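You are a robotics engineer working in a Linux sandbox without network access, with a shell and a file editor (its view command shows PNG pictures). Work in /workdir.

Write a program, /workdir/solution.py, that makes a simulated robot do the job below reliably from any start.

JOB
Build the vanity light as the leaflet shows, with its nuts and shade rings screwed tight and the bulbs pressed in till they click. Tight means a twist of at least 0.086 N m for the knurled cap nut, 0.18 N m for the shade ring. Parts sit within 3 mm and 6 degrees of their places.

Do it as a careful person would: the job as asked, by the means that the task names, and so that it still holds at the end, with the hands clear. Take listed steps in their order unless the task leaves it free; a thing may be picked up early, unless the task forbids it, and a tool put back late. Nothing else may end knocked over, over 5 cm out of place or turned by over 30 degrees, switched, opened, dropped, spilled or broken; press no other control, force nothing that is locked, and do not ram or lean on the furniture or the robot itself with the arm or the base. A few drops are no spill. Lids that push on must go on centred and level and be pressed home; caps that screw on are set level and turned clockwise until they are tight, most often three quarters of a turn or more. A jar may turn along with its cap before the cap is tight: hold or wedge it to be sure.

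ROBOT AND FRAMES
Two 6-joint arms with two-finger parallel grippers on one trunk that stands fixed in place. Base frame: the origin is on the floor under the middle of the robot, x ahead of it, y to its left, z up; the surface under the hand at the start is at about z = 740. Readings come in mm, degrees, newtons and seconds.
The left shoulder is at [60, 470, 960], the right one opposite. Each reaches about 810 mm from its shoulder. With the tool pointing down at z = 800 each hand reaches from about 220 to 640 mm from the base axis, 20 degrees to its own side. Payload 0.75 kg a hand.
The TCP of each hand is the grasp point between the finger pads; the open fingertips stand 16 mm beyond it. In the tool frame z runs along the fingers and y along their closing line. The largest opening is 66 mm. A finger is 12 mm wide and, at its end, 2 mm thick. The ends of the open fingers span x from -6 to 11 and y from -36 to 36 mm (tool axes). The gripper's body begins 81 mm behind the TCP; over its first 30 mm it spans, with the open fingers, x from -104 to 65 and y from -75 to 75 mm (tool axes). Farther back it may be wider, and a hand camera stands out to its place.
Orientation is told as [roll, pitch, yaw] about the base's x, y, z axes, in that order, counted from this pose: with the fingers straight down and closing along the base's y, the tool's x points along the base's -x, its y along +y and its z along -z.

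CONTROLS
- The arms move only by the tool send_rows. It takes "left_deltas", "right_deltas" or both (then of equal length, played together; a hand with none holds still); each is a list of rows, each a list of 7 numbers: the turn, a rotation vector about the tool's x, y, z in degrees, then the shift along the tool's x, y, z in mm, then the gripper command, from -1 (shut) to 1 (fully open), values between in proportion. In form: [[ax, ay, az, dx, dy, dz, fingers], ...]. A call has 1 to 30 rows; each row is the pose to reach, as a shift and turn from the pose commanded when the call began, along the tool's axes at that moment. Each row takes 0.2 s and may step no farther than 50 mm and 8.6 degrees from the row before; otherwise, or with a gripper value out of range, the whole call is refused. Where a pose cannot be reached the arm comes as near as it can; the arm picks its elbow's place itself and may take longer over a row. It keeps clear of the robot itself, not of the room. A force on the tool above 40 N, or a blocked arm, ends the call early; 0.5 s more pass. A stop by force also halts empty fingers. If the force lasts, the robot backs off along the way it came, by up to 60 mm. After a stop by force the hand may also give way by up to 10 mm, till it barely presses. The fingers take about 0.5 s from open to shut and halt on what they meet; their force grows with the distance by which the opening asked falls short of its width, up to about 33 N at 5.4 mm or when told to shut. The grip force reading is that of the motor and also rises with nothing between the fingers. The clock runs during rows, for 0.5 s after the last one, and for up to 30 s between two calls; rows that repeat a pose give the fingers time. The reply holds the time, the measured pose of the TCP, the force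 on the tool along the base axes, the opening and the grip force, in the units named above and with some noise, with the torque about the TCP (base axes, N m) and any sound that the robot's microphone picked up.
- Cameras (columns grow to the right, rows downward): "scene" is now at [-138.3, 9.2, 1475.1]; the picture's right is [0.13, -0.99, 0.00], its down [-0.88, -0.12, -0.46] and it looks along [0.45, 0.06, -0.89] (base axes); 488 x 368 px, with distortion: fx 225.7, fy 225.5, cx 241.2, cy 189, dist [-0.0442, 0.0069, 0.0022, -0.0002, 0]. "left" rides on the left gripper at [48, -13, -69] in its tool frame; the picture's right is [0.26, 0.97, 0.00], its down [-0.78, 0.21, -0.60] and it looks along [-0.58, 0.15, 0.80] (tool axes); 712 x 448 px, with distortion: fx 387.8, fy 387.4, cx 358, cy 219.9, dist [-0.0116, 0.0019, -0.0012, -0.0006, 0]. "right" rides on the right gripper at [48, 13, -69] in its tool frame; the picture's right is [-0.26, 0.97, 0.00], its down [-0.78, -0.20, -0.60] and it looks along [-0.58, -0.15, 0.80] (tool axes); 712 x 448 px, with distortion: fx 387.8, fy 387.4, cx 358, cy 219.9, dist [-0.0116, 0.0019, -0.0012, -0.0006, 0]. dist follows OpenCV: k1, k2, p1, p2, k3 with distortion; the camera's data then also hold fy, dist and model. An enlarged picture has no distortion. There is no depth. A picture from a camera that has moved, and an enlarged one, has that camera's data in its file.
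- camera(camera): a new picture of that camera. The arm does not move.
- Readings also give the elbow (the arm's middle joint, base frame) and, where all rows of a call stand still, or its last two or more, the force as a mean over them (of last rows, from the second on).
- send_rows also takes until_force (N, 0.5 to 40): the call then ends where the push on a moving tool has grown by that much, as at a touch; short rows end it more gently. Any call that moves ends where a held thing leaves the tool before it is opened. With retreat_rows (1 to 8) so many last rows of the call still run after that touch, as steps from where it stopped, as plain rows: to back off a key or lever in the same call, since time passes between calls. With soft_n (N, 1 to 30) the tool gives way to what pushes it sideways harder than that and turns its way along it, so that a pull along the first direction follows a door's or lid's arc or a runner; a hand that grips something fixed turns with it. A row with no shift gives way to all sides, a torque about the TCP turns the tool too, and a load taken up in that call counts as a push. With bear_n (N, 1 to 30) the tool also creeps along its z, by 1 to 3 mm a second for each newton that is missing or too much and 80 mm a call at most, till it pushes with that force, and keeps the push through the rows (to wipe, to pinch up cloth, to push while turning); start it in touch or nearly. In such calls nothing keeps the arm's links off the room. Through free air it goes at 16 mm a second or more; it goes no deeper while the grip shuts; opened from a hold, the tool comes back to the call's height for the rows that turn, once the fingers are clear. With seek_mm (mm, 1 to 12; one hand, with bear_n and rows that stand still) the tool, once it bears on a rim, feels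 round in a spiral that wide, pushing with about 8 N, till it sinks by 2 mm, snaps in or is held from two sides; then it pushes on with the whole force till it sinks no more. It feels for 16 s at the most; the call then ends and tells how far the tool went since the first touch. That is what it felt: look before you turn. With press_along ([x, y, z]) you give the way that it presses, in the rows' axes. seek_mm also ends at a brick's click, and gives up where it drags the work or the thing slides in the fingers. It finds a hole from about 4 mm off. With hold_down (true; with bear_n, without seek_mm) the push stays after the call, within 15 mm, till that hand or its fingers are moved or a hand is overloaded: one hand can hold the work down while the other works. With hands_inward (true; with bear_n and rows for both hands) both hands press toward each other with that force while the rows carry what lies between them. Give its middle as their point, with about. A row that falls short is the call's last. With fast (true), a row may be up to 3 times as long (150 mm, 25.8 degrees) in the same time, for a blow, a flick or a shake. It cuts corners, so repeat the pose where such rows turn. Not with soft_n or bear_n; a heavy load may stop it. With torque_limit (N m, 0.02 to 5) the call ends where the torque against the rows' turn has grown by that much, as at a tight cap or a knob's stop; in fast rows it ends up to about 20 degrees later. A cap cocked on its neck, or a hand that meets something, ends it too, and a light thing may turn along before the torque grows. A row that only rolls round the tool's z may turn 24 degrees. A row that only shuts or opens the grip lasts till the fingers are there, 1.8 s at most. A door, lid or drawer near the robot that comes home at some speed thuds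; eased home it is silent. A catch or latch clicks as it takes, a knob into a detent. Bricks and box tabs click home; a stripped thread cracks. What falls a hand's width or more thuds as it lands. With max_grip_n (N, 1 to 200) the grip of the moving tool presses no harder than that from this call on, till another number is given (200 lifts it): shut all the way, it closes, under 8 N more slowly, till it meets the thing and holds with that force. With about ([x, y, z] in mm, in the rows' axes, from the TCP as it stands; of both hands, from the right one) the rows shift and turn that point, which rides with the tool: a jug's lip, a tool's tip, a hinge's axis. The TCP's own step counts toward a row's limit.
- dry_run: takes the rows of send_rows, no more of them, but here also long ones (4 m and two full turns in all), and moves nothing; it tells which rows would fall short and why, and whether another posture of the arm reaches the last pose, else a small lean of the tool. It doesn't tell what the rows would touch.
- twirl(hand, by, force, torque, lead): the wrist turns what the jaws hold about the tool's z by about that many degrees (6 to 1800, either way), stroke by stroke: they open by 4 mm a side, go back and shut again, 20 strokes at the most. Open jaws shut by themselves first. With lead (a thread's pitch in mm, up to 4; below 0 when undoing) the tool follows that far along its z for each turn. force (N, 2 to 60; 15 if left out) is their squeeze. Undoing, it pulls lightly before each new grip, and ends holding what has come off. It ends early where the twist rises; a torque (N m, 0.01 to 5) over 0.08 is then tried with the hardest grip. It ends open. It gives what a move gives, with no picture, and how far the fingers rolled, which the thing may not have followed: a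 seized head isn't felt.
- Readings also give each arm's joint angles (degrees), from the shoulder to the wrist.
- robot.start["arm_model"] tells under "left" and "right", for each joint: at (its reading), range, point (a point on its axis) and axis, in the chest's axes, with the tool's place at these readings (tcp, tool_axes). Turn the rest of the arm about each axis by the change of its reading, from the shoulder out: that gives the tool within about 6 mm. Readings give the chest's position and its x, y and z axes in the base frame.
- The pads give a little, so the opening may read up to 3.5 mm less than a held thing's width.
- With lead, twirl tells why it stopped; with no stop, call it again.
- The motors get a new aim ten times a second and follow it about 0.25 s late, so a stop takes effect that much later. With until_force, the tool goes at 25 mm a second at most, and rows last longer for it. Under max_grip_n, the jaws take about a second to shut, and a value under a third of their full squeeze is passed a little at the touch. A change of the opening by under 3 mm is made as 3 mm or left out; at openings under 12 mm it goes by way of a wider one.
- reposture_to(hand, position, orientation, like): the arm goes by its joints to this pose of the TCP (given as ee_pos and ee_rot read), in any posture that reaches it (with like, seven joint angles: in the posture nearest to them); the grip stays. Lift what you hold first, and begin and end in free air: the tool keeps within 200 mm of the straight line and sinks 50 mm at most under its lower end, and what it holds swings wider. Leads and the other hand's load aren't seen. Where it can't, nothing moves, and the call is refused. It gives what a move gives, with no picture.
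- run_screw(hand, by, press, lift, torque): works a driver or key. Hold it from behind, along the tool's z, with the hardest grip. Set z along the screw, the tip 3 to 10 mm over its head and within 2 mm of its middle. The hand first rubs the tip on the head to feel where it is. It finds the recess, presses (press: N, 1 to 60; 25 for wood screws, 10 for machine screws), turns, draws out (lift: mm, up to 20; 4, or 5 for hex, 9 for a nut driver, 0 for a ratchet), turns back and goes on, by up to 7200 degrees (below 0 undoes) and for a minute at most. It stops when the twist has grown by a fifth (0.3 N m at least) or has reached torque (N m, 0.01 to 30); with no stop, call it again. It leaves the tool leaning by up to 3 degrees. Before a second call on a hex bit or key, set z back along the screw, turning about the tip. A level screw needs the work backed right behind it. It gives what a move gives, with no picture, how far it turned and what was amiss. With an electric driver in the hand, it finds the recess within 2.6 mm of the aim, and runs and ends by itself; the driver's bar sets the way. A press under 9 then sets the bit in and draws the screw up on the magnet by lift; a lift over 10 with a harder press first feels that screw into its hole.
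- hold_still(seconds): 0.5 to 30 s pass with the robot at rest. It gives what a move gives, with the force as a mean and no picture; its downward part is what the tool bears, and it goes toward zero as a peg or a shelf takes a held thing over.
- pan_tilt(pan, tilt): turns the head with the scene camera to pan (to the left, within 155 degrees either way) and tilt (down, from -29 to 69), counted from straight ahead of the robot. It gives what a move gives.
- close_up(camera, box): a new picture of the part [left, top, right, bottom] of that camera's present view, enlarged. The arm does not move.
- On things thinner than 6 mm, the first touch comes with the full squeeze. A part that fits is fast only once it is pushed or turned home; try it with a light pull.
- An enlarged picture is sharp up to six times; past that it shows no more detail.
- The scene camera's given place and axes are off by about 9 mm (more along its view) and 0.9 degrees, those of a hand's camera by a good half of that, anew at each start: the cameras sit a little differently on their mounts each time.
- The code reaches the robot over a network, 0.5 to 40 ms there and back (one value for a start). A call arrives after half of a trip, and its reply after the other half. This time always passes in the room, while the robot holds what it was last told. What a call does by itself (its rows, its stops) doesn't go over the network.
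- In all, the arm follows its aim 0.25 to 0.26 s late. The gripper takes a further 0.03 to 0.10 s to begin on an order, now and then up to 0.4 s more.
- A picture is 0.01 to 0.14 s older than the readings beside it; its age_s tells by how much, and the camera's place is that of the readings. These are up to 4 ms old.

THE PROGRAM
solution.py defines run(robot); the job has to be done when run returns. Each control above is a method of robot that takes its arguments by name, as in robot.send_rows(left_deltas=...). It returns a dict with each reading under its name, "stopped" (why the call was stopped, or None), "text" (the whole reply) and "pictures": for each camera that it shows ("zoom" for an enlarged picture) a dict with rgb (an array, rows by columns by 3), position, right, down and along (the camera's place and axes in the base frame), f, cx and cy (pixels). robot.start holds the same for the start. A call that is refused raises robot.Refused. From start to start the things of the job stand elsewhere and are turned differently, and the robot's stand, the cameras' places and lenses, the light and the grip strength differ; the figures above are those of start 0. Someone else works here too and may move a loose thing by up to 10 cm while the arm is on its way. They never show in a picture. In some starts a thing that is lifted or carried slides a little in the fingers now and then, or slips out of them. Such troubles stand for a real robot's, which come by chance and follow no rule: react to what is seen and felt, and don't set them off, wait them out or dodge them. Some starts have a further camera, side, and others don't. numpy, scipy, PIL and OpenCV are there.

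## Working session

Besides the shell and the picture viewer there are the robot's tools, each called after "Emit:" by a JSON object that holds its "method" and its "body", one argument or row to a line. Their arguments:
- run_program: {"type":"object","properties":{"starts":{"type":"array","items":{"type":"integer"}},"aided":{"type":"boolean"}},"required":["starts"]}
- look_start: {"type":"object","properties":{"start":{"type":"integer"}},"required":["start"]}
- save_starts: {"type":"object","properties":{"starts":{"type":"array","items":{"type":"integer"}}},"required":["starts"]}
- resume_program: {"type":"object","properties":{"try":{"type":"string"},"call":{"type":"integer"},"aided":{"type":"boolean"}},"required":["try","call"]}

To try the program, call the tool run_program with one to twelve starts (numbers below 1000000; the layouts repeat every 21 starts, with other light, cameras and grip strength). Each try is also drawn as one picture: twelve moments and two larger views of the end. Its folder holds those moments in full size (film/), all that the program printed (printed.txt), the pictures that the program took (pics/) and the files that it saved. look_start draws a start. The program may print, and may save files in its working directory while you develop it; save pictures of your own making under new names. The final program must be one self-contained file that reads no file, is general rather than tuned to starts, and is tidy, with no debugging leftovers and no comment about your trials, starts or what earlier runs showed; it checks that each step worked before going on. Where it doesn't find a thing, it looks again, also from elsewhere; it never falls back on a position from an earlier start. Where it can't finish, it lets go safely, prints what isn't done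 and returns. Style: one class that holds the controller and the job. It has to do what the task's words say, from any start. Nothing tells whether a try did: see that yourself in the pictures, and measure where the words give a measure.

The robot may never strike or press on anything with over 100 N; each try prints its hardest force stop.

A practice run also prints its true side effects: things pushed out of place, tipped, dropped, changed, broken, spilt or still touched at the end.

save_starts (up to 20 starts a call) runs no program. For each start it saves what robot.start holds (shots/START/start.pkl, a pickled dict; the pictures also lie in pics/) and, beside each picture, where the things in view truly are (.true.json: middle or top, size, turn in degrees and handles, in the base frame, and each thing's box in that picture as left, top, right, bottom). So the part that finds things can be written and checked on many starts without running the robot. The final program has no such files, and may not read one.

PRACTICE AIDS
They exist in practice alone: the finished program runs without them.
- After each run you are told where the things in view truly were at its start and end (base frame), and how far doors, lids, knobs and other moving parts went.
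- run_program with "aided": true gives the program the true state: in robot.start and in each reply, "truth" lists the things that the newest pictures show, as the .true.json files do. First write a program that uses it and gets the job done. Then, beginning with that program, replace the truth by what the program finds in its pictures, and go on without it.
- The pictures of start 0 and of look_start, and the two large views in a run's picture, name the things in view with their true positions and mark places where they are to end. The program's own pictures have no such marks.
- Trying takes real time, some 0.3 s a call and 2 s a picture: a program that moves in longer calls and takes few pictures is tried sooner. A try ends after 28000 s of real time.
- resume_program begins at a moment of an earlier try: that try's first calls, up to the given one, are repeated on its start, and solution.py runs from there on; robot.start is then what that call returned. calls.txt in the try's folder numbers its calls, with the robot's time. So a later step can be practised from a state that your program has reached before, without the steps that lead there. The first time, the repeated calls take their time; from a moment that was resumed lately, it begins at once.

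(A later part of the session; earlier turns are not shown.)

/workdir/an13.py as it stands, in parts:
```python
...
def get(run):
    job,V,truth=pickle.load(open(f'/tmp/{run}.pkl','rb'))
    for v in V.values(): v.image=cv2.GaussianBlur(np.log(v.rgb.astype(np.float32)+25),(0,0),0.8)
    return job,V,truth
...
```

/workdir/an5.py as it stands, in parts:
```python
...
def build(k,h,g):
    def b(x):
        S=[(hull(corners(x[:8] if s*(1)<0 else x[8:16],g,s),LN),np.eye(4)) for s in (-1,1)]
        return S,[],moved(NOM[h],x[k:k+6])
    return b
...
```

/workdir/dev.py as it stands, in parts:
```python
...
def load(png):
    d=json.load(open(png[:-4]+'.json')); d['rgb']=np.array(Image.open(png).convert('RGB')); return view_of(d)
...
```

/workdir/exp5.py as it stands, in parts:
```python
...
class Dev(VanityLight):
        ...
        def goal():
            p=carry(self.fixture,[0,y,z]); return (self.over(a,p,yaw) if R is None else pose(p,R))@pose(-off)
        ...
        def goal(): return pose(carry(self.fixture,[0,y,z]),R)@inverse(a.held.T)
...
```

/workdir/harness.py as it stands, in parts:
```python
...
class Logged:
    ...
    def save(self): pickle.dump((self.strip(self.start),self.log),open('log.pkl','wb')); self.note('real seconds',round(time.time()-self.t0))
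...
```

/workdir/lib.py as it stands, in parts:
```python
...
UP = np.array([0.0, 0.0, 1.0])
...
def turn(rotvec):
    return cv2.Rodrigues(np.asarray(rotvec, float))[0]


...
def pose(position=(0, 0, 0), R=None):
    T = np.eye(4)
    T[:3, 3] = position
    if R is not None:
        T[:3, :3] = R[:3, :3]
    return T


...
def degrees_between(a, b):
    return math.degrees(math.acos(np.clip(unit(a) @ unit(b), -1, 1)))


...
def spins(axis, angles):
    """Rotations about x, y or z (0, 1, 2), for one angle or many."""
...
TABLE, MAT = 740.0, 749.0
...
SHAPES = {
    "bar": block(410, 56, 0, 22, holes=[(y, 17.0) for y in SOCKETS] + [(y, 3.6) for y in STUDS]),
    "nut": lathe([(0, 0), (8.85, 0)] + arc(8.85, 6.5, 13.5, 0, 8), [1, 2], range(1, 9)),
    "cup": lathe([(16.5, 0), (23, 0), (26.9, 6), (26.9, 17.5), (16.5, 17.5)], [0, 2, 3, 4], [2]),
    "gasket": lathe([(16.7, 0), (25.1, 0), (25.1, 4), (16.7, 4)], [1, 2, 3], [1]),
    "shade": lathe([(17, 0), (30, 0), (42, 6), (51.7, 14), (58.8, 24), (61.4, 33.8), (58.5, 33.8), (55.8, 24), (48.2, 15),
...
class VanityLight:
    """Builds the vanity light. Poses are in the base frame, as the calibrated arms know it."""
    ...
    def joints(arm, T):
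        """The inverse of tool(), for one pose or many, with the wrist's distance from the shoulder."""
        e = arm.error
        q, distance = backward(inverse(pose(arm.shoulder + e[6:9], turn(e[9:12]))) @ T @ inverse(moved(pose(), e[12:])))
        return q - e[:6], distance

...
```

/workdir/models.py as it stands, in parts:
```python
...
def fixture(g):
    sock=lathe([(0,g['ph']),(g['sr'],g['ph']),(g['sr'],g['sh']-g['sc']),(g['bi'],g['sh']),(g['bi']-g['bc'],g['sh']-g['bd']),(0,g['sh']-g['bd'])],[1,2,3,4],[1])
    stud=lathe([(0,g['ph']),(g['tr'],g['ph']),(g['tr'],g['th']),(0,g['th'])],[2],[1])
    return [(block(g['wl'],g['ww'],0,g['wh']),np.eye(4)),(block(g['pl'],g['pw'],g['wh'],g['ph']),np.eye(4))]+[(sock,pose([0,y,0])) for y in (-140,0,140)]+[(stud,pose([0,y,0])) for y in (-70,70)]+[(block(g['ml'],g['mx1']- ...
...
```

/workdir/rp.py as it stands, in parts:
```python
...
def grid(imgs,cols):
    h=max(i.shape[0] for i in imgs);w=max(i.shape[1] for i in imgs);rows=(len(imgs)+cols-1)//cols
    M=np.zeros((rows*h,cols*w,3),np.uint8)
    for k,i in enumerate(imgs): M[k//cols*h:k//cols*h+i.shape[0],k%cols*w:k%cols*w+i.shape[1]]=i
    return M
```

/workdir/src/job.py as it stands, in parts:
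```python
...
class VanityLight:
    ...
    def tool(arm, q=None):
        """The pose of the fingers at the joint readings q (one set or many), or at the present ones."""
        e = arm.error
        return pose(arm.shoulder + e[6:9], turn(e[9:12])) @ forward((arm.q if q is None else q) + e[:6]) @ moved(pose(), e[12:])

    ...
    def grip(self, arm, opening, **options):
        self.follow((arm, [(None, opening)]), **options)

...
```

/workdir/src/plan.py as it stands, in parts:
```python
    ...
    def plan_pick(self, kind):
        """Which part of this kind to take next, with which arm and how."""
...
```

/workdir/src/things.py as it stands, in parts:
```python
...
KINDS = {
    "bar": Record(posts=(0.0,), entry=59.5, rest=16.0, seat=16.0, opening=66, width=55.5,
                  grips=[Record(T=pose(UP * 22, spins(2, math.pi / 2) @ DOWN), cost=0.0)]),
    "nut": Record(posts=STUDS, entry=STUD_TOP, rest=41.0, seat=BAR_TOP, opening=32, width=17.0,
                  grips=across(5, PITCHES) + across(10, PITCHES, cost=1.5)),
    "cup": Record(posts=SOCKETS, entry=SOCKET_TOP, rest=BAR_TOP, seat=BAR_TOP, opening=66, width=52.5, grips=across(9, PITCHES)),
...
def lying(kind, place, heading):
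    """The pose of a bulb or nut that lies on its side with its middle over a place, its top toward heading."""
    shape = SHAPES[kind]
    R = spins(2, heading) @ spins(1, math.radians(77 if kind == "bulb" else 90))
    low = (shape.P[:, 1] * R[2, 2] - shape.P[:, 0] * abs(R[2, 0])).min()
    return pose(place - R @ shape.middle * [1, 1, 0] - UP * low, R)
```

```bash
cd /workdir; cat old/src_a/job.py; cat rp.py an12.py an13.py an25.py
```

```text
class VanityLight:
    """Builds the vanity light. Poses are in the base frame, as the calibrated arms know it."""

    def __init__(self, robot):
        self.robot = robot
        self.reply = robot.start
        self.fixture = None
        self.mounted = []
        self.arms = [self.new_arm("left", 1), self.new_arm("right", -1)]
        self.take_readings(robot.start)

    # ------------------------------------------------------------ where the arms are

    def new_arm(self, name, side):
        start = self.robot.start
        shoulder = np.array(start["arm_model"][name]["point"][1]) + np.round(start["chest position"])
        arm = Record(name=name, side=side, shoulder=shoulder, error=np.zeros(18), sightings=[], mount=camera_mount(side),
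                     lead=np.zeros((2, 6)), way=np.ones(6, int), aim=None, opening=OPENING, held=None)
        arm.told_mount = inverse(self.told_pose(arm, start)) @ view_of(start["pictures"][name]).T
        return arm

    @staticmethod
    def told_pose(arm, reply):
        R = Rotation.from_euler("xyz", reply[arm.name + "_ee_rot"], degrees=True).as_matrix()
        return pose(reply[arm.name + "_ee_pos"], R @ DOWN)

    def take_readings(self, reply):
        self.reply = reply
        for arm in self.arms:
            arm.q = backward(shifted(self.told_pose(arm, reply), -arm.shoulder))[0]
            arm.gap = reply[arm.name + "_finger_gap"]

    @staticmethod
    def tool(arm, q=None):
        """The pose of the fingers at the joint readings q, or at the present ones."""
        e = arm.error
        T = forward((arm.q if q is None else q) + e[:6])[0]
        return pose(arm.shoulder + e[6:9], turn(e[9:12])) @ T @ moved(pose(), e[12:])

    @staticmethod
    def joints(arm, T):
        """The inverse of tool(), for one pose or many, with the wrist's distance from the shoulder."""
        e = arm.error
        q, distance = backward(inverse(pose(arm.shoulder + e[6:9], turn(e[9:12]))) @ T @ inverse(moved(pose(), e[12:])))
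        return q - e[:6], distance

    def calibrate(self, with_fixture=False):
        """Fits the arms' errors, and if asked the fixture's place, to all sightings of the fixture."""
        for _ in range(3):
            H = np.diag(1 / np.r_[ARM_SPREAD, ARM_SPREAD, np.array([300, 300, 1]) * (1 if with_fixture else 1e-7)] ** 2)
            g = -H @ np.r_[self.arms[0].error, self.arms[1].error, 0, 0, 0]
            for k, arm in enumerate(self.arms):
                for seen in arm.sightings:
                    tool = self.tool(arm, seen.q)
                    T, p, R = tool @ seen.T, tool[:3, 3], tool[:3, :3]
                    J = np.zeros((6, 39))
                    J[:, 18 * k:18 * k + 18] = np.hstack([forward(seen.q + arm.error[:6])[1], lever(p - arm.shoulder),
                                                          np.kron(np.eye(2), R)])
                    J = lever(T[:3, 3] - p) @ J
                    J[[0, 1, 5], [36, 37, 38]] = -1
                    miss = difference(self.fixture, T)
                    weight = seen.weight / max(1.0, math.sqrt(miss @ seen.weight @ miss / 9))
                    H += J.T @ weight @ J
                    g += J.T @ weight @ miss
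            step = np.linalg.solve(H, g)
            for k, arm in enumerate(self.arms):
                arm.error = arm.error + step[18 * k:18 * k + 18]
            self.fixture = moved(self.fixture, np.r_[step[36:38], 0, 0, 0, step[38]])

    # ------------------------------------------------------------ moving

    def lead(self, arm, q):
        """How far the joints' commands must lead them, going the way that they last went."""
        return (friction(q) + arm.lead)[arm.way, range(6)]

    def jump(self, arm, T):
        """Goes to T by the joints. From then on the commanded pose is known, which rows count from."""
        q = self.joints(arm, T)[0]
        arm.way = (q > arm.q).astype(int)
        arm.aim = q + self.lead(arm, q)
        aim = shifted(forward(arm.aim)[0], arm.shoulder)
        angles = Rotation.from_matrix(aim[:3, :3] @ DOWN).as_euler("xyz", degrees=True)
        self.take_readings(self.robot.reposture_to(hand=arm.name, position=aim[:3, 3].tolist(), orientation=angles.tolist()))

    def rows_for(self, arm, path):
        """Rows that carry the soft joints along a path of (joint readings, opening) in spite of their friction."""
        back, last, rows = inverse(forward(arm.aim)[0]), arm.q, []
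        arm.asked = np.zeros(6, bool)
        for q, opening in path:
            if q is not None:
                go = abs(q - last) > np.where((q > last) == arm.way, 0.3, 1) * LEAST_STEP
                arm.way = np.where(go, q > last, arm.way)
                arm.aim = np.where(go, q + self.lead(arm, q), arm.aim)
                arm.asked |= go
                last = np.where(go, q, last)
            T, arm.opening = back @ forward(arm.aim)[0], opening
            rows.append(np.r_[np.degrees(rotvec(T)), T[:3, 3], 2 * opening / OPENING - 1])
        return rows

    def follow(self, *moves, learn=True, **options):
        """Plays paths, given as pairs of arm and path, together. Tells whether they ran to their end."""
        length = max(len(path) for _, path in moves)
        for first in range(0, length, 30):
            rows = {}
            for arm, path in moves:
                path = (path + [(None, path[-1][1])] * length)[first:min(first + 30, length)]
                rows[arm.name + "_deltas"] = np.array(self.rows_for(arm, path))
            if any(map(too_long, rows.values())):
                options["fast"] = True
            self.take_readings(self.robot.send_rows(**{k: v.tolist() for k, v in rows.items()}, **options))
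            if self.reply["stopped"]:
                for arm, _ in moves:
                    arm.aim = arm.q
                return False
        for arm, _ in moves:
            if learn and self.joints(arm, self.tool(arm))[1] < 580:
                surprise = np.clip(arm.aim - arm.q - self.lead(arm, arm.q), -0.006, 0.006)
                arm.lead[arm.way, range(6)] += 0.25 * surprise * arm.asked
        return True

    def path_through(self, arm, poses, opening=None, pace=1.0, taut=False):
        """Evenly paced rows from the present pose through poses, easing out at the end. If taut, a first row
        takes up the joints' slack, so that the tool sets out straight."""
        poses = [self.tool(arm)] + list(poses)
        steps = [difference(b, a) for a, b in zip(poses, poses[1:])]
        times = np.r_[0, np.cumsum([max(np.linalg.norm(s[:3]) / 60, np.linalg.norm(s[3:]) / 0.27, 1e-6) / pace for s in steps])]
        ease = min(0.2, 0.3 * times[-1])
        at = np.r_[np.linspace(0, times[-1] - ease, math.ceil(times[-1] - ease) + 1)[1:], times[-1]]
        legs = np.clip(np.searchsorted(times, at) - 1, 0, len(steps) - 1)
        way = [moved(poses[i], steps[i] * (t - times[i]) / (times[i + 1] - times[i])) for i, t in zip(legs, at)]
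        joints = list(self.joints(arm, np.array(way))[0])
        if taut:
            joints.insert(0, arm.q + np.clip(joints[0] - arm.q, -1.1 * LEAST_STEP, 1.1 * LEAST_STEP))
        return [(q, arm.opening if opening is None else opening) for q in joints]

    def go(self, arm, *poses, opening=None, pace=1.0, taut=False, **options):
        return self.follow((arm, self.path_through(arm, poses, opening, pace, taut)), **options)

    def settle(self, arm, goal, point, within, way=UP):
        """Brings a point of the tool's frame onto the line along way on which it lies at the pose goal.
        The wrist does the fine part. Returns how far off the point still is."""
        across = np.eye(3) - np.outer(way, way)
        for attempt in range(4):
            T = self.tool(arm)
            miss = difference(goal @ pose(point), T @ pose(point))
            off = np.linalg.norm(across @ miss[:3])
            if off < within * (1 + 0.3 * attempt) and abs(miss[:3] @ way) < 3 or attempt == 3:
                return off
            J = lever(T[:3, :3] @ point) @ forward(arm.q + arm.error[:6])[1]
            weight = np.diag([0, 0, 0] + [1 / 0.012] * 3)
            weight[:3, :3] = across / 0.05 + np.outer(way, way) / 1.6
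            for free in ([3, 4], [3, 4, 5], [0, 3, 4, 5], [0, 2, 3, 4, 5], [0, 1, 2, 3, 4, 5]):
                step = np.zeros(6)
                step[free] = np.linalg.lstsq(weight @ J[:, free], weight @ miss, rcond=None)[0]
                if np.linalg.norm(weight @ (miss - J @ step)) < 1.8:
                    break
            self.follow((arm, [(arm.q + step, arm.opening)]))

    # ------------------------------------------------------------ looking

    def snap(self, arm, box=None):
        """A picture from the hand, or an enlarged part of it."""
        if box is None:
            view = view_of(self.robot.camera(camera=arm.name)["pictures"][arm.name])
        else:
            view = view_of(self.robot.close_up(camera=arm.name, box=[float(v) for v in box])["pictures"]["zoom"])
        view.arm, view.gap = arm, arm.gap
        view.q = backward(shifted(view.T @ inverse(arm.told_mount), -arm.shoulder))[0]
        return self.placed(view)

    def placed(self, view):
        """Gives a view its camera's pose and what blocks it, by the present calibration."""
        view.tool = self.tool(view.arm, view.q)
        view.T = view.tool @ view.arm.mount
        view.screens = [(solid, view.tool) for solid in finger_screens(view.gap)]
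        return view

    def find_mount(self, arm, views):
        """Finds how the camera sits on the hand from where the fingers show."""
        rgb = np.median([view.rgb for view in views], 0).astype(np.uint8)
        still = [Record(**{**vars(view), "T": pose(), "screens": []}) for view in views]
        blend = Record(**{**vars(still[0]), "image": cv2.GaussianBlur(np.log(rgb.astype(np.float32) + 25), (0, 0), 0.8)})
        solids = [(solid, inverse(camera_mount(arm.side))) for solid in fingers(views[0].gap)]
        starts = [(score, pose(np.r_[shift * (100 + depth) / blend.f, depth])) for depth in range(-16, 17, 4)
                  for score, shift in scored_shifts(blend, edges_of(blend, [(s, shifted(T, UP * depth)) for s, T in solids]), 90, 2)]
        fits = [fit_body([blend], solids, T, spread_of(6, 0.6), reaches=(14, 8, 4, 2), prior=pose())
                for _, T in sorted(starts, key=lambda start: -start[0])[:8]]
        fit = fit_body(still, solids, max(fits, key=lambda f: f.score).T, spread_of(5, 0.5), reaches=(4, 2, 2), prior=pose())
        arm.mount = camera_mount(arm.side) @ inverse(fit.T)
        return fit.score

    def fixture_fit(self, view, guesses, radius):
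        """The best fit of the fixture near any of the guessed poses, with the camera's pose in doubt."""
        starts = []
        for T in guesses:
            edges = edges_of(view, [(s, T @ P) for s, P in FIXTURE], view.screens, 8)
            if len(edges.X) > 60:
                starts += [(score * min(1, len(edges.X) / 200) ** 0.3, shift, T, edges) for score, shift in scored_shifts(view, edges, radius, 2)]
        fits = []
        for _, shift, T, edges in sorted(starts, key=lambda s: -s[0])[:4]:
            middle = edges.X.mean(0)
            T = shifted(T, on_level(view, project(view, middle) + shift, middle[2]) - middle)
            fits.append(fit_body([view], FIXTURE, T, spread_of(25, 4), reaches=(14, 10, 6, 3, 2), spacing=7))
        return max(fits, key=lambda f: f.score * min(1, f.count / 200) ** 0.3, default=None)

    def add_sighting(self, view, fit):
        slack = lever(fit.T[:3, 3] - view.tool[:3, 3])
        spread = 2 * np.linalg.inv(fit.information + 1e-6 * np.eye(6)) + slack @ spread_of([0.4, 0.4, 0.8], 0.15) @ slack.T
        view.arm.sightings.append(Record(q=view.q, T=inverse(view.tool) @ fit.T, weight=np.linalg.inv(spread)))
"""dev: replay of logged runs with lib.py"""
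import pickle,json,glob,os,sys,time
from lib import *
from PIL import Image
np.set_printoptions(precision=2,suppress=True,linewidth=200)
D6=np.array([1,1,1,57.3,57.3,57.3])
def fill(r): return {**r,'pictures':{c:{**p,'rgb':np.array(Image.open(p['file']).convert('RGB'))} for c,p in r['pictures'].items()}}
class Replay:
    class Refused(Exception): pass
    def __init__(self,run):
        self.run=run; s,self.log=pickle.load(open(f'/workdir/runs/{run}/log.pkl','rb')); self.n=0
        files=sorted(glob.glob(f'/workdir/runs/{run}/pics/*.png'),key=lambda f:int(os.path.basename(f).split('_')[0]))
        for c,p in s['pictures'].items(): p['file']=[f for f in files if f.endswith(f'_{c}.png')][0]
        files=[f for f in files if f not in [p['file'] for p in s['pictures'].values()]]
        self.start=fill(s)
        for l in self.log:
            for c,p in l[2]['pictures'].items():
                while not files[0].endswith(f'_{c}.png'): files.pop(0)
                p['file']=files.pop(0)
    def __getattr__(self,name):
        def call(**k):
            n,kk,r,st=self.log[self.n]; self.n+=1
            assert n==name,(self.n,n,name)
            return fill(r)
        return call
def views(run):
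    """job and all views of a run, by call number"""
    R=Replay(run); job=VanityLight(R); V={}
    for i,(n,k,r,st) in enumerate(R.log):
        if 'time_s' in r: job.take_readings(r)
        if n in('camera','close_up') and k['camera'] in('left','right'):
            R.n=i; arm=job.arms[k['camera']=='right']; V[i+1]=job.snap(arm,k.get('box')); V[i+1].zoom=n=='close_up'; V[i+1].n=i+1
    T={}
    for r in [R.start]+[l[2] for l in R.log]:
        for t in r.get('truth',[]): T[(t['name'],tuple(np.round(np.array(t['centre'])/4)))]=t
    return job,V,list(T.values())
def fixture_of(truth):
    g=np.mean([t['centre'] for t in truth if 'gasket' in t['name']],0); return pose([g[0]-130,g[1]-125,749])
def draw(view,solids,screens=(),scale=1,col=(0,255,0),img=None,spacing=4):
    if img is None: img=cv2.resize(view.rgb,None,fx=scale,fy=scale,interpolation=cv2.INTER_CUBIC)
    if solids:
        e=edges_of(view,solids,list(screens)+getattr(view,'screens',[]),spacing)
        for u in e.uv:
            p=np.round((u+0.5)*scale-0.5).astype(int); cv2.circle(img,tuple(map(int,p)),1 if scale>1.5 else 0,col,-1)
    return img
def crop(view,img,X,size,scale=1):
    u=((project(view,np.array(X,float))+.5)*scale).astype(int); p=np.pad(img,((size,size),(size,size),(0,0))); u=np.clip(u,0,np.array(img.shape[1::-1]))
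    return p[u[1]+size//2:u[1]+size//2+size,u[0]+size//2:u[0]+size//2+size]
def save(img,name='/workdir/m1.png'): Image.fromarray(img).save(name)
def grid(imgs,cols):
    h=max(i.shape[0] for i in imgs);w=max(i.shape[1] for i in imgs);rows=(len(imgs)+cols-1)//cols
    M=np.zeros((rows*h,cols*w,3),np.uint8)
    for k,i in enumerate(imgs): M[k//cols*h:k//cols*h+i.shape[0],k%cols*w:k%cols*w+i.shape[1]]=i
    return M
from rp import *
out={}
for run in sorted(glob.glob('runs/008_*'))+['runs/007_start0']:
    run=run[5:]; job,V,truth=views(run); job.fixture=fixture_of(truth); t=time.time(); msg=''
    for a in job.arms:
        base=[v for v in V.values() if v.arm is a and not v.zoom and v.gap>65]
        msg+=' mount %.2f'%job.find_mount(a,base[:4])
        for v in base:
            job.placed(v); f=job.fixture_fit(v,[moved(job.fixture,[0,0,0,0,0,y]) for y in (-.05,0,.05)],60)
            if f: msg+=' (%.2f,%d)'%(f.score,f.count)
            if f and f.score>.5 and f.count>100: job.add_sighting(v,f); job.calibrate()
    print(run,msg,round(time.time()-t,1))
    for v in V.values(): job.placed(v); v.__dict__.pop('maps',None); v.__dict__.pop('image')
    job.robot=None; job.reply=None
    pickle.dump((job,V,truth),open(f'/tmp/{run}.pkl','wb'))
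from rp import *
def get(run):
    job,V,truth=pickle.load(open(f'/tmp/{run}.pkl','rb'))
    for v in V.values(): v.image=cv2.GaussianBlur(np.log(v.rgb.astype(np.float32)+25),(0,0),0.8)
    return job,V,truth
if __name__=='__main__':
    job,V,truth=get('007_start0'); ims=[]
    print(list(V),[t for t in truth if 'bulb' in t['name']][0])
    for n,y in ((45,140),(55,0),(64,70),(71,140)):
        v=V[n]; f=fit_body([v],FIXTURE,job.fixture,spread_of(4,1),reaches=(8,6,3,2)); X=carry(f.T,[0,y,70 if y!=70 else 40])
        ims.append(crop(v,draw(v,[(s,f.T@P) for s,P in FIXTURE],scale=2,spacing=8),X,500,2))
    for n in (39,41):
        if n in V: ims.append(cv2.resize(V[n].rgb[:250,230:480],None,fx=2,fy=2,interpolation=cv2.INTER_CUBIC))
    save(grid(ims,3))
import json,glob,numpy as np,pickle
ALL={}
for s in range(20):
    T={}
    for f in glob.glob(f'shots/{s}/**/*.true.json',recursive=True):
        d=json.load(open(f))
        for t in (d if isinstance(d,list) else d.get('things',d.get('truth'))): T[(t['name'],tuple(np.round(np.array(t['centre'])/6)))]=t
    for f in glob.glob(f'runs/008_start{s}/log.pkl'):
        st,log=pickle.load(open(f,'rb'))
        for r in [st]+[l[2] for l in log]:
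            for t in r.get('truth',[]): T[(t['name'],tuple(np.round(np.array(t['centre'])/6)))]=t
    L=[]
    for t in T.values():
        if not any(t['name']==u['name'] and np.linalg.norm(np.subtract(t['centre'],u['centre']))<8 for u in L): L.append(t)
    ALL[s]=L
    g=np.mean([t['centre'] for t in L if 'gasket' in t['name']],0)-[130,125,0]
    out=f'{s:2d} F({g[0]:.0f},{g[1]:.0f})'
    for k in ('nut','cup','dish','shade ring','bulb'):
        out+=' '+k[-4:]+':'+''.join('(%d,%d%s)'%(*t['centre'][:2],'' if t['tilt']<4 or k=='bulb' else ' t%d'%t['tilt']) for t in L if k in t['name'])
    print(out)
pickle.dump(ALL,open('alltruth.pkl','wb'))
```

View /workdir/start0/pics/000_scene.png

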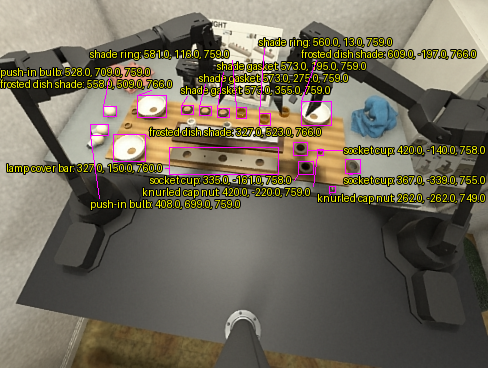

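```bash
cd /workdir; python3 an25.py; python3 - <<'E'
import pickle
A=pickle.load(open('alltruth.pkl','rb'))
for t in A[0]: print(t)
E
```

```text
 0 F(443,150) nut:(420,-220)(262,-262 t87) cup:(367,-339 t16)(335,-161)(420,-140) dish:(327,523)(558,509)(609,-197) ring:(581,116)(560,13) bulb:(528,709)(408,699)
 1 F(443,150) nut:(438,-202)(376,-393) cup:(277,-142 t19)(335,-279)(442,-138) dish:(370,475)(540,475)(563,-179) ring:(588,87)(573,25) bulb:(449,687)(565,744)
 2 F(443,200) nut:(420,-170)(383,-161) cup:(303,-111)(339,-220)(440,-105) dish:(333,561)(523,530)(602,-143) ring:(622,148)(557,87) bulb:(333,770)(585,729)
 3 F(493,100) nut:(486,-249)(412,-239) cup:(351,-173)(344,-296)(470,-190) dish:(420,425)(579,440)(595,-235) ring:(586,-131)(673,-129) bulb:(447,618)(634,559)
 4 F(443,150) nut:(479,-206)(637,-57 t87) cup:(366,-294)(294,-162)(420,-140) dish:(356,506)(540,475)(602,-231) ring:(536,102)(570,16) bulb:(416,660)(549,719)
 5 F(443,50) nut:(420,-320)(276,-386) cup:(344,-206)(356,-387)(424,-265) dish:(370,375)(559,383)(562,-307) ring:(548,-157)(611,-47)(621,-163) bulb:(342,574)(512,544)
 6 F(493,200) nut:(494,-150)(552,-268) cup:(321,-96 t16)(366,-192)(470,-90) dish:(362,670 t4)(646,535)(619,-150) ring:(606,150)(673,71) bulb:(652,668)(517,725)
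 7 F(443,50) nut:(411,-304)(261,-344) cup:(330,-230)(340,-387)(420,-240) dish:(370,375)(540,375)(562,-340) ring:(545,-214)(584,-98)(642,-176 t14) bulb:(272,482)(696,399)
 8 F(443,150) nut:(456,-191)(382,-272) cup:(323,-367)(315,-255)(420,-140) dish:(370,475)(540,475)(612,-242) ring:(685,-106)(606,34) bulb:(531,663)(693,506)
 9 F(493,200) nut:(542,-162)(440,-71) cup:(363,-67)(327,-166 t19)(457,-166) dish:(420,525)(590,525)(670,-115) ring:(549,-86)(604,150)(679,69 t23) bulb:(661,695)(330,682)
10 F(443,250) nut:(436,-103)(431,-311) cup:(506,-91)(347,-142)(420,-40) dish:(314,754 t8)(540,575)(629,-87 t15) ring:(572,109)(633,174 t19) bulb:(269,514)(696,576)
11 F(443,350) nut:(451,9)(324,99) cup:(349,-36)(363,-139 t16)(420,60) dish:(370,675)(540,675)(642,2 t10) ring:(573,305)(607,213) bulb:(489,796)(303,796)
12 F(443,150) nut:(456,-226)(375,-238) cup:(622,-81)(280,-300 t23)(404,-150) dish:(326,470)(540,475)(545,-185) ring:(573,105)(538,1)(542,-311) bulb:(418,655)(723,495)(585,666)
13 F(443,250) nut:(470,-101)(305,-213) cup:(366,-201)(277,-122 t19)(395,-50) dish:(382,572)(540,575)(595,-125) ring:(573,205)(636,117 t16) bulb:(327,716)(593,676)
14 F(443,250) nut:(486,-74)(316,-196) cup:(291,-24)(370,-177)(406,-36) dish:(574,754 t8)(510,598)(597,-81) ring:(612,225)(564,154) bulb:(320,734)(453,771)
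15 F(443,250) nut:(420,-120)(445,-290) cup:(292,-43)(379,-172)(467,-32) dish:(370,575)(527,610)(606,-139) ring:(563,199)(573,125) bulb:(443,786)(282,735)
16 F(443,50) nut:(411,-297)(546,-375) cup:(366,-366)(477,-418)(473,-318) dish:(370,375)(540,375)(623,-266) ring:(712,324)(594,-47) bulb:(341,572)(414,562)
17 F(443,200) nut:(421,-144)(523,-10) cup:(299,-124)(308,-219)(420,-90) dish:(336,518)(516,541)(557,-208) ring:(575,72)(502,-64) bulb:(282,608)(405,726)
18 F(443,150) nut:(458,-208)(515,-87) cup:(313,-313)(291,-225)(396,-215) dish:(370,475)(540,475)(588,-259) ring:(603,93)(531,76) bulb:(659,412)(486,716)
19 F(443,200) nut:(442,-143)(657,-99) cup:(330,-284 t18)(322,-91)(420,-90) dish:(370,525)(655,544 t8)(545,-135) ring:(545,99)(633,-16 t19) bulb:(499,510)(520,745)
{'name': 'lamp cover bar', 'centre': [327.0, 150.0, 760.0], 'size': [410.0, 56.0, 22.0], 'yaw': -90.0, 'tilt': 0, 'foot_top_z': [749.0, 771.0], 'box': [439, -13, 591, 25]}
{'name': 'socket cup', 'centre': [367.0, -339.0, 755.0], 'size': [52.0, 52.0, 18.0], 'yaw': -167.0, 'tilt': 16, 'foot_top_z': [737.0, 772.0]}
{'name': 'shade gasket', 'centre': [573.0, 355.0, 759.0], 'size': [49.0, 49.0, 4.0], 'yaw': 90.0, 'tilt': 0, 'foot_top_z': [757.0, 761.0], 'box': [431, 216, 479, 253]}
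{'name': 'frosted dish shade', 'centre': [327.0, 523.0, 766.0], 'size': [122.0, 122.0, 34.0], 'yaw': 80.0, 'tilt': 0, 'foot_top_z': [749.0, 783.0], 'box': [691, 4, 725, 119]}
{'name': 'socket cup', 'centre': [335.0, -161.0, 758.0], 'size': [52.0, 52.0, 18.0], 'yaw': -98.0, 'tilt': 0, 'foot_top_z': [749.0, 767.0]}
{'name': 'shade gasket', 'centre': [573.0, 275.0, 759.0], 'size': [49.0, 49.0, 4.0], 'yaw': 90.0, 'tilt': 0, 'foot_top_z': [757.0, 761.0], 'box': [361, 204, 409, 244]}
{'name': 'frosted dish shade', 'centre': [558.0, 509.0, 766.0], 'size': [122.0, 122.0, 34.0], 'yaw': 7.0, 'tilt': 0, 'foot_top_z': [749.0, 783.0], 'box': [565, 206, 654, 295]}
{'name': 'socket cup', 'centre': [420.0, -140.0, 758.0], 'size': [52.0, 52.0, 18.0], 'yaw': 90.0, 'tilt': 0, 'foot_top_z': [749.0, 767.0]}
{'name': 'shade gasket', 'centre': [573.0, 195.0, 759.0], 'size': [49.0, 49.0, 4.0], 'yaw': 90.0, 'tilt': 0, 'foot_top_z': [757.0, 761.0], 'box': [284, 192, 335, 234]}
{'name': 'frosted dish shade', 'centre': [609.0, -197.0, 766.0], 'size': [122.0, 122.0, 34.0], 'yaw': -52.0, 'tilt': 0, 'foot_top_z': [749.0, 783.0]}
{'name': 'knurled cap nut', 'centre': [420.0, -220.0, 759.0], 'size': [18.0, 18.0, 20.0], 'yaw': 90.0, 'tilt': 0, 'foot_top_z': [749.0, 768.0]}
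{'name': 'knurled cap nut', 'centre': [262.0, -262.0, 749.0], 'size': [18.0, 18.0, 20.0], 'yaw': -82.0, 'tilt': 87, 'foot_top_z': [736.0, 762.0]}
{'name': 'shade ring', 'centre': [581.0, 116.0, 759.0], 'size': [44.0, 44.0, 20.0], 'yaw': -70.0, 'tilt': 0, 'foot_top_z': [749.0, 769.0], 'box': [201, 182, 254, 232]}
{'name': 'push-in bulb', 'centre': [528.0, 709.0, 759.0], 'size': [45.0, 45.0, 74.0], 'yaw': 59.0, 'tilt': 76, 'foot_top_z': [728.0, 790.0], 'box': [713, 228, 725, 259]}
{'name': 'shade ring', 'centre': [560.0, 13.0, 759.0], 'size': [44.0, 44.0, 20.0], 'yaw': -124.0, 'tilt': 0, 'foot_top_z': [749.0, 769.0]}
{'name': 'push-in bulb', 'centre': [408.0, 699.0, 759.0], 'size': [45.0, 45.0, 74.0], 'yaw': 35.0, 'tilt': 76, 'foot_top_z': [719.0, 799.0]}
```

```bash
cd /workdir; cat > build.py <<'E'
"""python3 build.py [dev files...]: concatenates the parts into lib.py and solution.py. 'lib': only lib.py; 'final': no debug lines"""
import sys,os
parts=['vision','arms','things','job','look','survey','plan','work']
s=''.join(open(f'/workdir/src/{p}.py').read().rstrip('\n')+'\n' for p in parts if os.path.exists(f'/workdir/src/{p}.py'))
dbg="\n\nD6=np.array([1,1,1,57.3,57.3,57.3])\nVanityLight.note=lambda *a:None\n"
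open('/workdir/lib.py','w').write(s+dbg)
if sys.argv[1:]==['final']:
    open('/workdir/solution.py','w').write(''.join(l for l in s.splitlines(True) if not l.rstrip().endswith('#dbg')))
elif sys.argv[1:]!=['lib']:
    open('/workdir/solution.py','w').write(s+dbg+''.join('\n\n'+open(f).read() for f in sys.argv[1:]))
E
cp lib.py old/lib_old.py
python3 build.py lib
cat > pl1.py <<'E'
from lib import *
import pickle,sys,time
np.set_printoptions(precision=2,suppress=True,linewidth=200)
A=pickle.load(open('alltruth.pkl','rb'))
NAMES={'bar':'cover bar','nut':'cap nut','cup':'socket cup','gasket':'gasket','shade':'dish','ring':'shade ring','bulb':'bulb'}
def make(s,rng):
    job=VanityLight(Record(start=pickle.load(open(f'shots/{s}/start.pkl','rb'))))
    g=np.mean([t['centre'] for t in A[s] if 'gasket' in t['name']],0); job.fixture=job.mat=pose([g[0]-130,g[1]-125,749])
    for k,n in NAMES.items():
        for t in A[s]:
            if n not in t['name']: continue
            c=np.array(t['centre']); S=SHAPES[k]
            if k=='bar': T=pose(c-S.middle,spins(2,math.radians(t['yaw']+90)))
            elif k=='bulb' or t['tilt']>60:
                l=c-job.mat[:3,3]; z=MAT if -160<l[0]<180 and abs(l[1])<475 else TABLE
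                T=lying(k,np.r_[c[:2],z],rng.uniform(0,6.28))
            else:
                l=c-job.mat[:3,3]; d=[l[0]+160,180-l[0],475-l[1],l[1]+475]; o=np.array([[-1,0,0],[1,0,0],[0,1,0],[0,-1,0]])[np.argmin(d)]
                R=turn(np.cross(UP,o)*math.radians(t['tilt'])); T=pose(c-R@S.middle,R)
            job.parts.append(Record(kind=k,T=T,slot=None,failed=[]))
    return job
def describe(job,arm,T):
    q,d=job.joints(arm,T); return 'lean %2.0f d %3.0f q4 %4.0f q5 %3.0f q6 %4.0f'%(degrees_between(T[:3,2],-UP),d,*np.degrees(q[3:]))
if __name__=='__main__':
  for s in map(int,sys.argv[2:]):
    job=make(s,np.random.default_rng(s)); out=[]; t0=time.time(); total=0; n=0
    for k in KINDS:
        while any(p.kind==k and p.slot is None for p in job.parts):
            t=time.time(); b=job.plan_pick(k); n+=1
            if not np.isfinite(b.cost): print(s,k,'NO PLAN'); break
            w=b.way
            line='%d %-6s %-5s cost %5.1f at %s pick %s | %s %s  %.1fs'%(s,k,b.arm.name,b.cost,b.part.T[:2,3].round(),describe(job,b.arm,b.P@b.grip.T),'slot %4d'%w.slot.y if w.slot else 'RELAY %s'%w.goal[:2,3].round(),describe(job,b.arm,w.goal@b.grip.T),time.time()-t)
            if b.cost>float(sys.argv[1]): print(line)
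            if w.slot: w.slot.part=b.part; w.slot.done=True; b.part.slot=w.slot; b.part.T=pose([0,w.slot.y,KINDS[k].seat])
            else: b.part.T=w.goal
            if n>40: break
    print(s,'picks',n,'parts',len(job.parts),'time %.1f'%(time.time()-t0))
E
python3 pl1.py 0 0 3
```

```text
0 bar    left  cost   0.5 at [327. 150.] pick lean  0 d 417 q4    0 q5  44 q6   40 | slot    0 lean  0 d 500 q4    0 q5  58 q6   50  0.0s
0 nut    right cost   6.6 at [ 420. -220.] pick lean 35 d 519 q4   24 q5  83 q6 -145 | slot  -70 lean 35 d 550 q4    6 q5  32 q6  -10  0.1s
0 nut    right cost  25.0 at [ 269. -254.] pick lean 55 d 196 q4 -120 q5  59 q6  138 | RELAY [318.  55.] lean 48 d 510 q4  -64 q5  50 q6  -68  0.1s
0 nut    left  cost   0.0 at [318.  55.] pick lean  0 d 492 q4    0 q5  55 q6    2 | slot   70 lean  0 d 463 q4    0 q5  56 q6   -3  0.0s
0 cup    right cost   2.0 at [ 367. -337.] pick lean  4 d 339 q4   -6 q5  37 q6  120 | slot -140 lean 20 d 545 q4   -1 q5  48 q6    2  0.1s
0 cup    right cost   8.4 at [ 335. -161.] pick lean  0 d 417 q4    0 q5  45 q6   -2 | RELAY [318.  -5.] lean  0 d 535 q4    0 q5  63 q6    1  0.2s
0 cup    left  cost   0.3 at [318.  -5.] pick lean 10 d 506 q4    0 q5  47 q6   -2 | slot    0 lean 10 d 467 q4   -0 q5  46 q6    0  0.2s
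0 cup    right cost   8.5 at [ 420. -140.] pick lean  0 d 492 q4    0 q5  55 q6    2 | RELAY [318.  -5.] lean  0 d 535 q4    0 q5  63 q6    1  0.1s
0 cup    left  cost   0.4 at [318.  -5.] pick lean 10 d 506 q4    0 q5  47 q6   -2 | slot  140 lean 10 d 392 q4   -2 q5  37 q6    6  0.1s
0 gasket left  cost   0.2 at [573. 355.] pick lean  0 d 528 q4    0 q5  62 q6   37 | slot    0 lean  0 d 506 q4    0 q5  64 q6    0  0.1s
0 gasket left  cost   0.4 at [573. 275.] pick lean 10 d 515 q4    0 q5  49 q6   -1 | slot  140 lean 10 d 394 q4   -1 q5  39 q6    6  0.0s
0 gasket left  cost   1.2 at [573. 195.] pick lean 20 d 513 q4   -1 q5  37 q6    3 | slot -140 lean 20 d 532 q4    0 q5  47 q6   -0  0.0s
0 shade  left  cost   1.6 at [558. 509.] pick lean 18 d 464 q4  -23 q5  50 q6    3 | slot    0 lean 18 d 482 q4  -21 q5  61 q6    4  0.0s
0 shade  left  cost   1.7 at [327. 523.] pick lean 18 d 397 q4    1 q5  61 q6  -89 | slot  140 lean 18 d 379 q4   24 q5  46 q6    2  0.0s
0 shade  right cost   1.8 at [ 609. -197.] pick lean 18 d 517 q4   16 q5  48 q6   39 | slot -140 lean 18 d 532 q4   16 q5  58 q6   36  0.0s
0 ring   left  cost  10.9 at [581. 116.] pick lean 20 d 561 q4   12 q5  50 q6  146 | slot  140 lean 20 d 504 q4    1 q5  84 q6    4  0.0s
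0 ring   left  cost 191.6 at [560.  13.] pick lean 42 d 573 q4  -44 q5  44 q6   73 | slot -140 lean 42 d 520 q4   49 q5  52 q6  -91  0.0s
0 bulb   left  cost   6.2 at [373. 690.] pick lean 34 d 537 q4   13 q5  91 q6    3 | slot  140 lean 44 d 522 q4   28 q5 100 q6 -142  0.1s
0 bulb   left  cost   7.3 at [532. 673.] pick lean 37 d 544 q4  -38 q5  73 q6  -29 | slot -140 lean 44 d 502 q4  -51 q5  44 q6   82  0.0s
0 picks 19 parts 16 time 1.2
3 bar    left  cost   6.2 at [355. 103.] pick lean  0 d 471 q4    0 q5  52 q6   42 | slot    0 lean  0 d 570 q4    0 q5  73 q6   49  0.0s
3 nut    right cost   5.7 at [ 412. -239.] pick lean 35 d 532 q4   14 q5  90 q6   22 | slot  -70 lean 35 d 544 q4  -24 q5  34 q6 -140  0.1s
3 nut    right cost   8.7 at [ 486. -249.] pick lean 10 d 446 q4    1 q5  38 q6   -3 | RELAY [368.   5.] lean 10 d 532 q4    1 q5  52 q6   -4  0.1s
3 nut    left  cost   0.4 at [368.   5.] pick lean 10 d 523 q4   -1 q5  50 q6    4 | slot   70 lean 10 d 495 q4    1 q5  50 q6   -6  0.0s
3 cup    right cost   2.3 at [ 470. -190.] pick lean 20 d 448 q4  -26 q5  37 q6   70 | slot -140 lean 20 d 541 q4   -3 q5  47 q6    7  0.1s
3 cup    right cost   9.3 at [ 344. -296.] pick lean 10 d 330 q4  -18 q5  35 q6  102 | RELAY [368.   5.] lean 10 d 532 q4    1 q5  52 q6   -4  0.2s
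3 cup    left  cost   0.3 at [368.   5.] pick lean 10 d 524 q4   -1 q5  51 q6    4 | slot  140 lean 10 d 458 q4   -1 q5  45 q6    3  0.2s
3 cup    right cost   9.2 at [ 351. -173.] pick lean 10 d 392 q4   13 q5  35 q6  -58 | RELAY [368.   5.] lean 10 d 532 q4    1 q5  52 q6   -4  0.1s
3 cup    left  cost   0.5 at [368.   5.] pick lean 10 d 524 q4   -1 q5  51 q6    4 | slot    0 lean 10 d 537 q4    0 q5  57 q6   -1  0.0s
3 gasket left  cost   1.2 at [623. 305.] pick lean 20 d 517 q4   -2 q5  38 q6    6 | slot    0 lean 20 d 503 q4    0 q5  42 q6   -1  0.1s
3 gasket left  cost   2.2 at [623. 225.] pick lean 20 d 545 q4    2 q5  44 q6   -5 | slot  140 lean 20 d 430 q4  -15 q5  34 q6   37  0.0s
3 gasket left  cost   6.8 at [623. 145.] pick lean 35 d 540 q4  -28 q5  31 q6   45 | slot -140 lean 35 d 551 q4   -0 q5  33 q6    1  0.0s
3 shade  left  cost   1.6 at [579. 440.] pick lean 18 d 481 q4   22 q5  52 q6   -0 | slot  140 lean 18 d 469 q4   21 q5  59 q6   -3  0.0s
3 shade  left  cost   1.7 at [420. 425.] pick lean 18 d 487 q4    1 q5  73 q6  -88 | slot    0 lean 18 d 529 q4   19 q5  65 q6   10  0.0s
3 shade  right cost   1.7 at [ 595. -235.] pick lean 18 d 530 q4   20 q5  57 q6   12 | slot -140 lean 18 d 522 q4   15 q5  55 q6   39  0.0s
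3 ring   right cost   2.8 at [ 586. -131.] pick lean 28 d 532 q4   17 q5  35 q6  -32 | slot -140 lean 28 d 516 q4   -4 q5  37 q6    9  0.0s
3 ring   right cost  17.8 at [ 673. -129.] pick lean 48 d 559 q4   51 q5  25 q6  -67 | slot    0 lean 48 d 563 q4  -29 q5  26 q6   38  0.1s
3 bulb   left  cost   6.5 at [416. 600.] pick lean 34 d 541 q4  -10 q5  93 q6    3 | slot    0 lean 44 d 519 q4   49 q5  62 q6  -97  0.1s
3 bulb   left  cost   9.0 at [631. 523.] pick lean 37 d 546 q4  -43 q5  60 q6  -27 | slot  140 lean 51 d 523 q4  -47 q5  88 q6  122  0.0s
3 picks 19 parts 16 time 1.3
```

```bash
cd /workdir; ls /tmp/*.pkl; cat > an30.py <<'E'
from an13 import *
job,V,truth=get('008_start'+sys.argv[1])
print([(n,v.arm.name,v.zoom,v.rgb.shape[:2],v.tool[:3,3].round().tolist()) for n,v in V.items() if not v.zoom])
save(grid([v.rgb for v in V.values() if not v.zoom],2))
E
rm -f m1.png; python3 an30.py 4
```

```text
/tmp/007_start0.pkl
/tmp/008_start10.pkl
/tmp/008_start11.pkl
/tmp/008_start12.pkl
/tmp/008_start13.pkl
/tmp/008_start17.pkl
/tmp/008_start19.pkl
/tmp/008_start3.pkl
/tmp/008_start4.pkl
/tmp/008_start5.pkl
/tmp/008_start6.pkl
/tmp/008_start7.pkl
/tmp/008_start9.pkl
/tmp/exp4_16.pkl
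/tmp/exp4_49.pkl
[(3, 'left', False, (448, 712), [232.0, 706.0, 1098.0]), (7, 'right', False, (448, 712), [233.0, -58.0, 1099.0]), (12, 'left', False, (448, 712), [238.0, 453.0, 1098.0]), (16, 'right', False, (448, 712), [235.0, -198.0, 1099.0]), (21, 'left', False, (448, 712), [235.0, 197.0, 1097.0]), (25, 'right', False, (448, 712), [233.0, -339.0, 1100.0])]
```

View /workdir/m1.png

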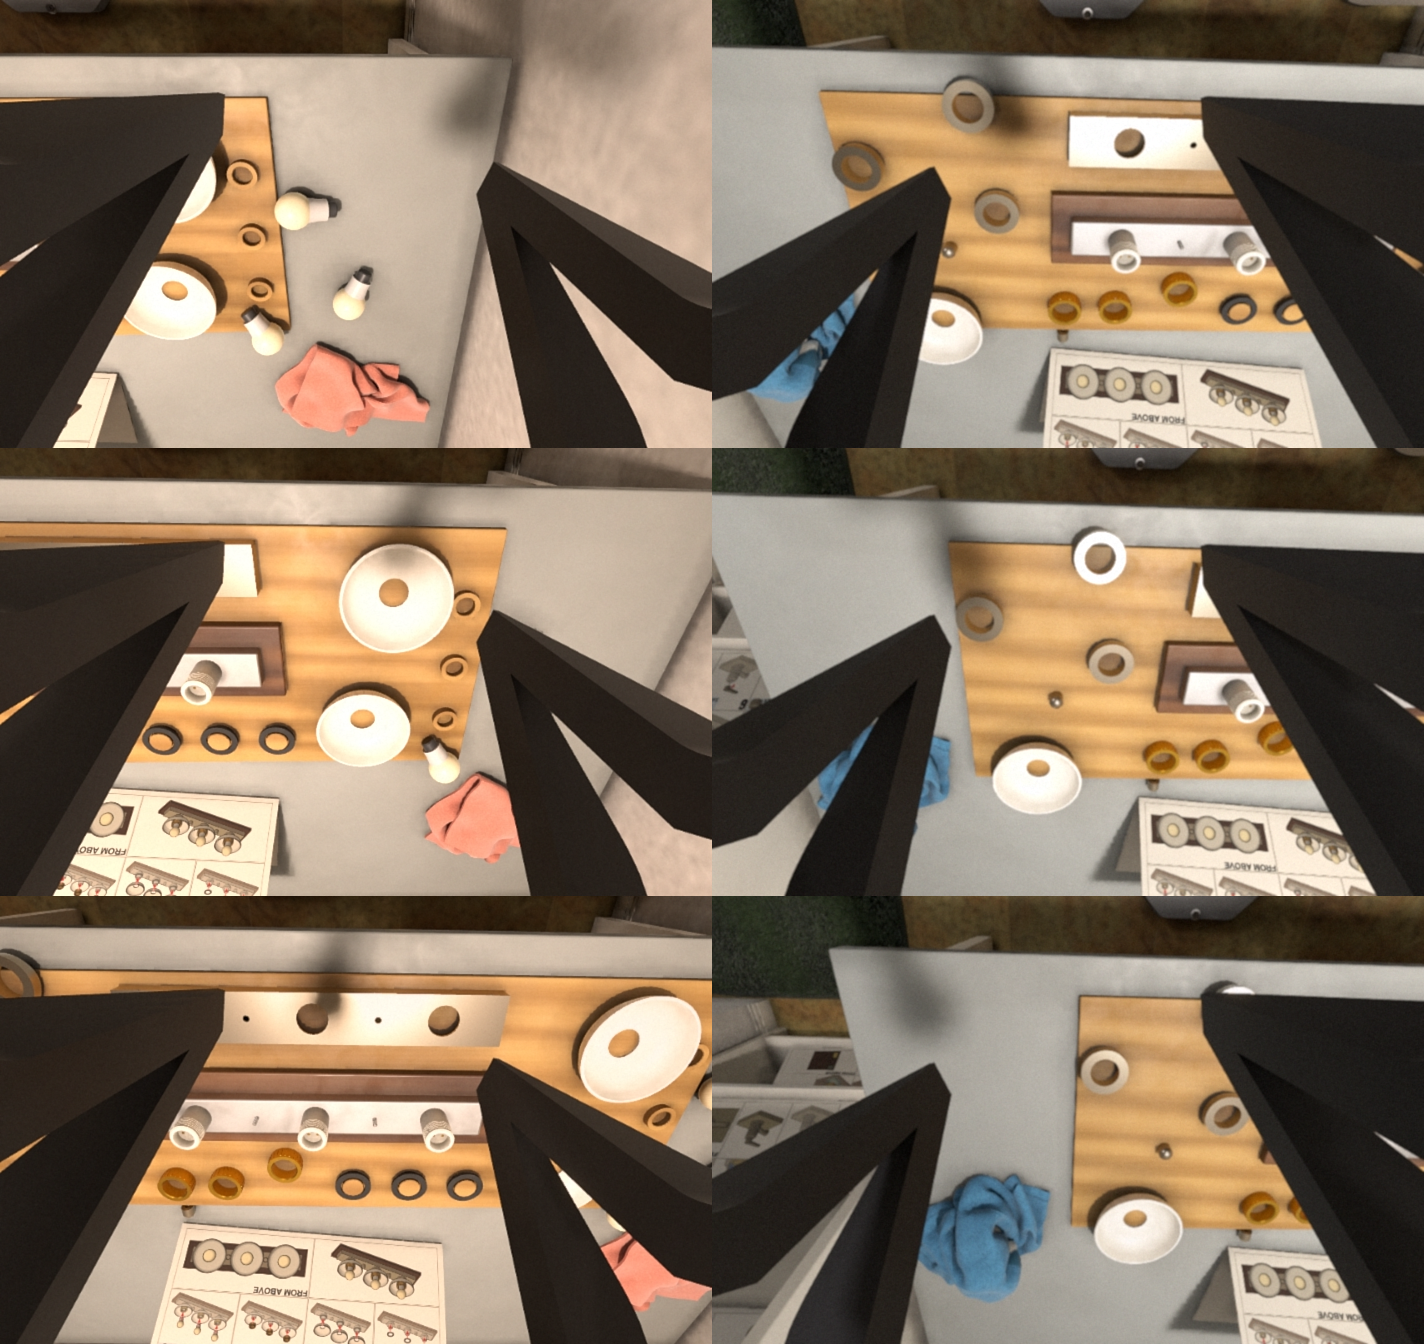

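```bash
cd /workdir; cat > an31.py <<'E'
from an13 import *
ims=[]
for s in (3,4,5,6,7,9,10,11,12,13,17,19):
    job,V,truth=get(f'008_start{s}')
    B=[v for v in V.values() if not v.zoom and v.arm.name=='right']
    v=min(B,key=lambda v:abs(v.tool[1,3]-job.fixture[1,3]+260))
    ims.append(v.rgb[20:400,100:600])
save(grid(ims,3))
E
rm -f m1.png; python3 an31.py
```

```text
(no output)
```

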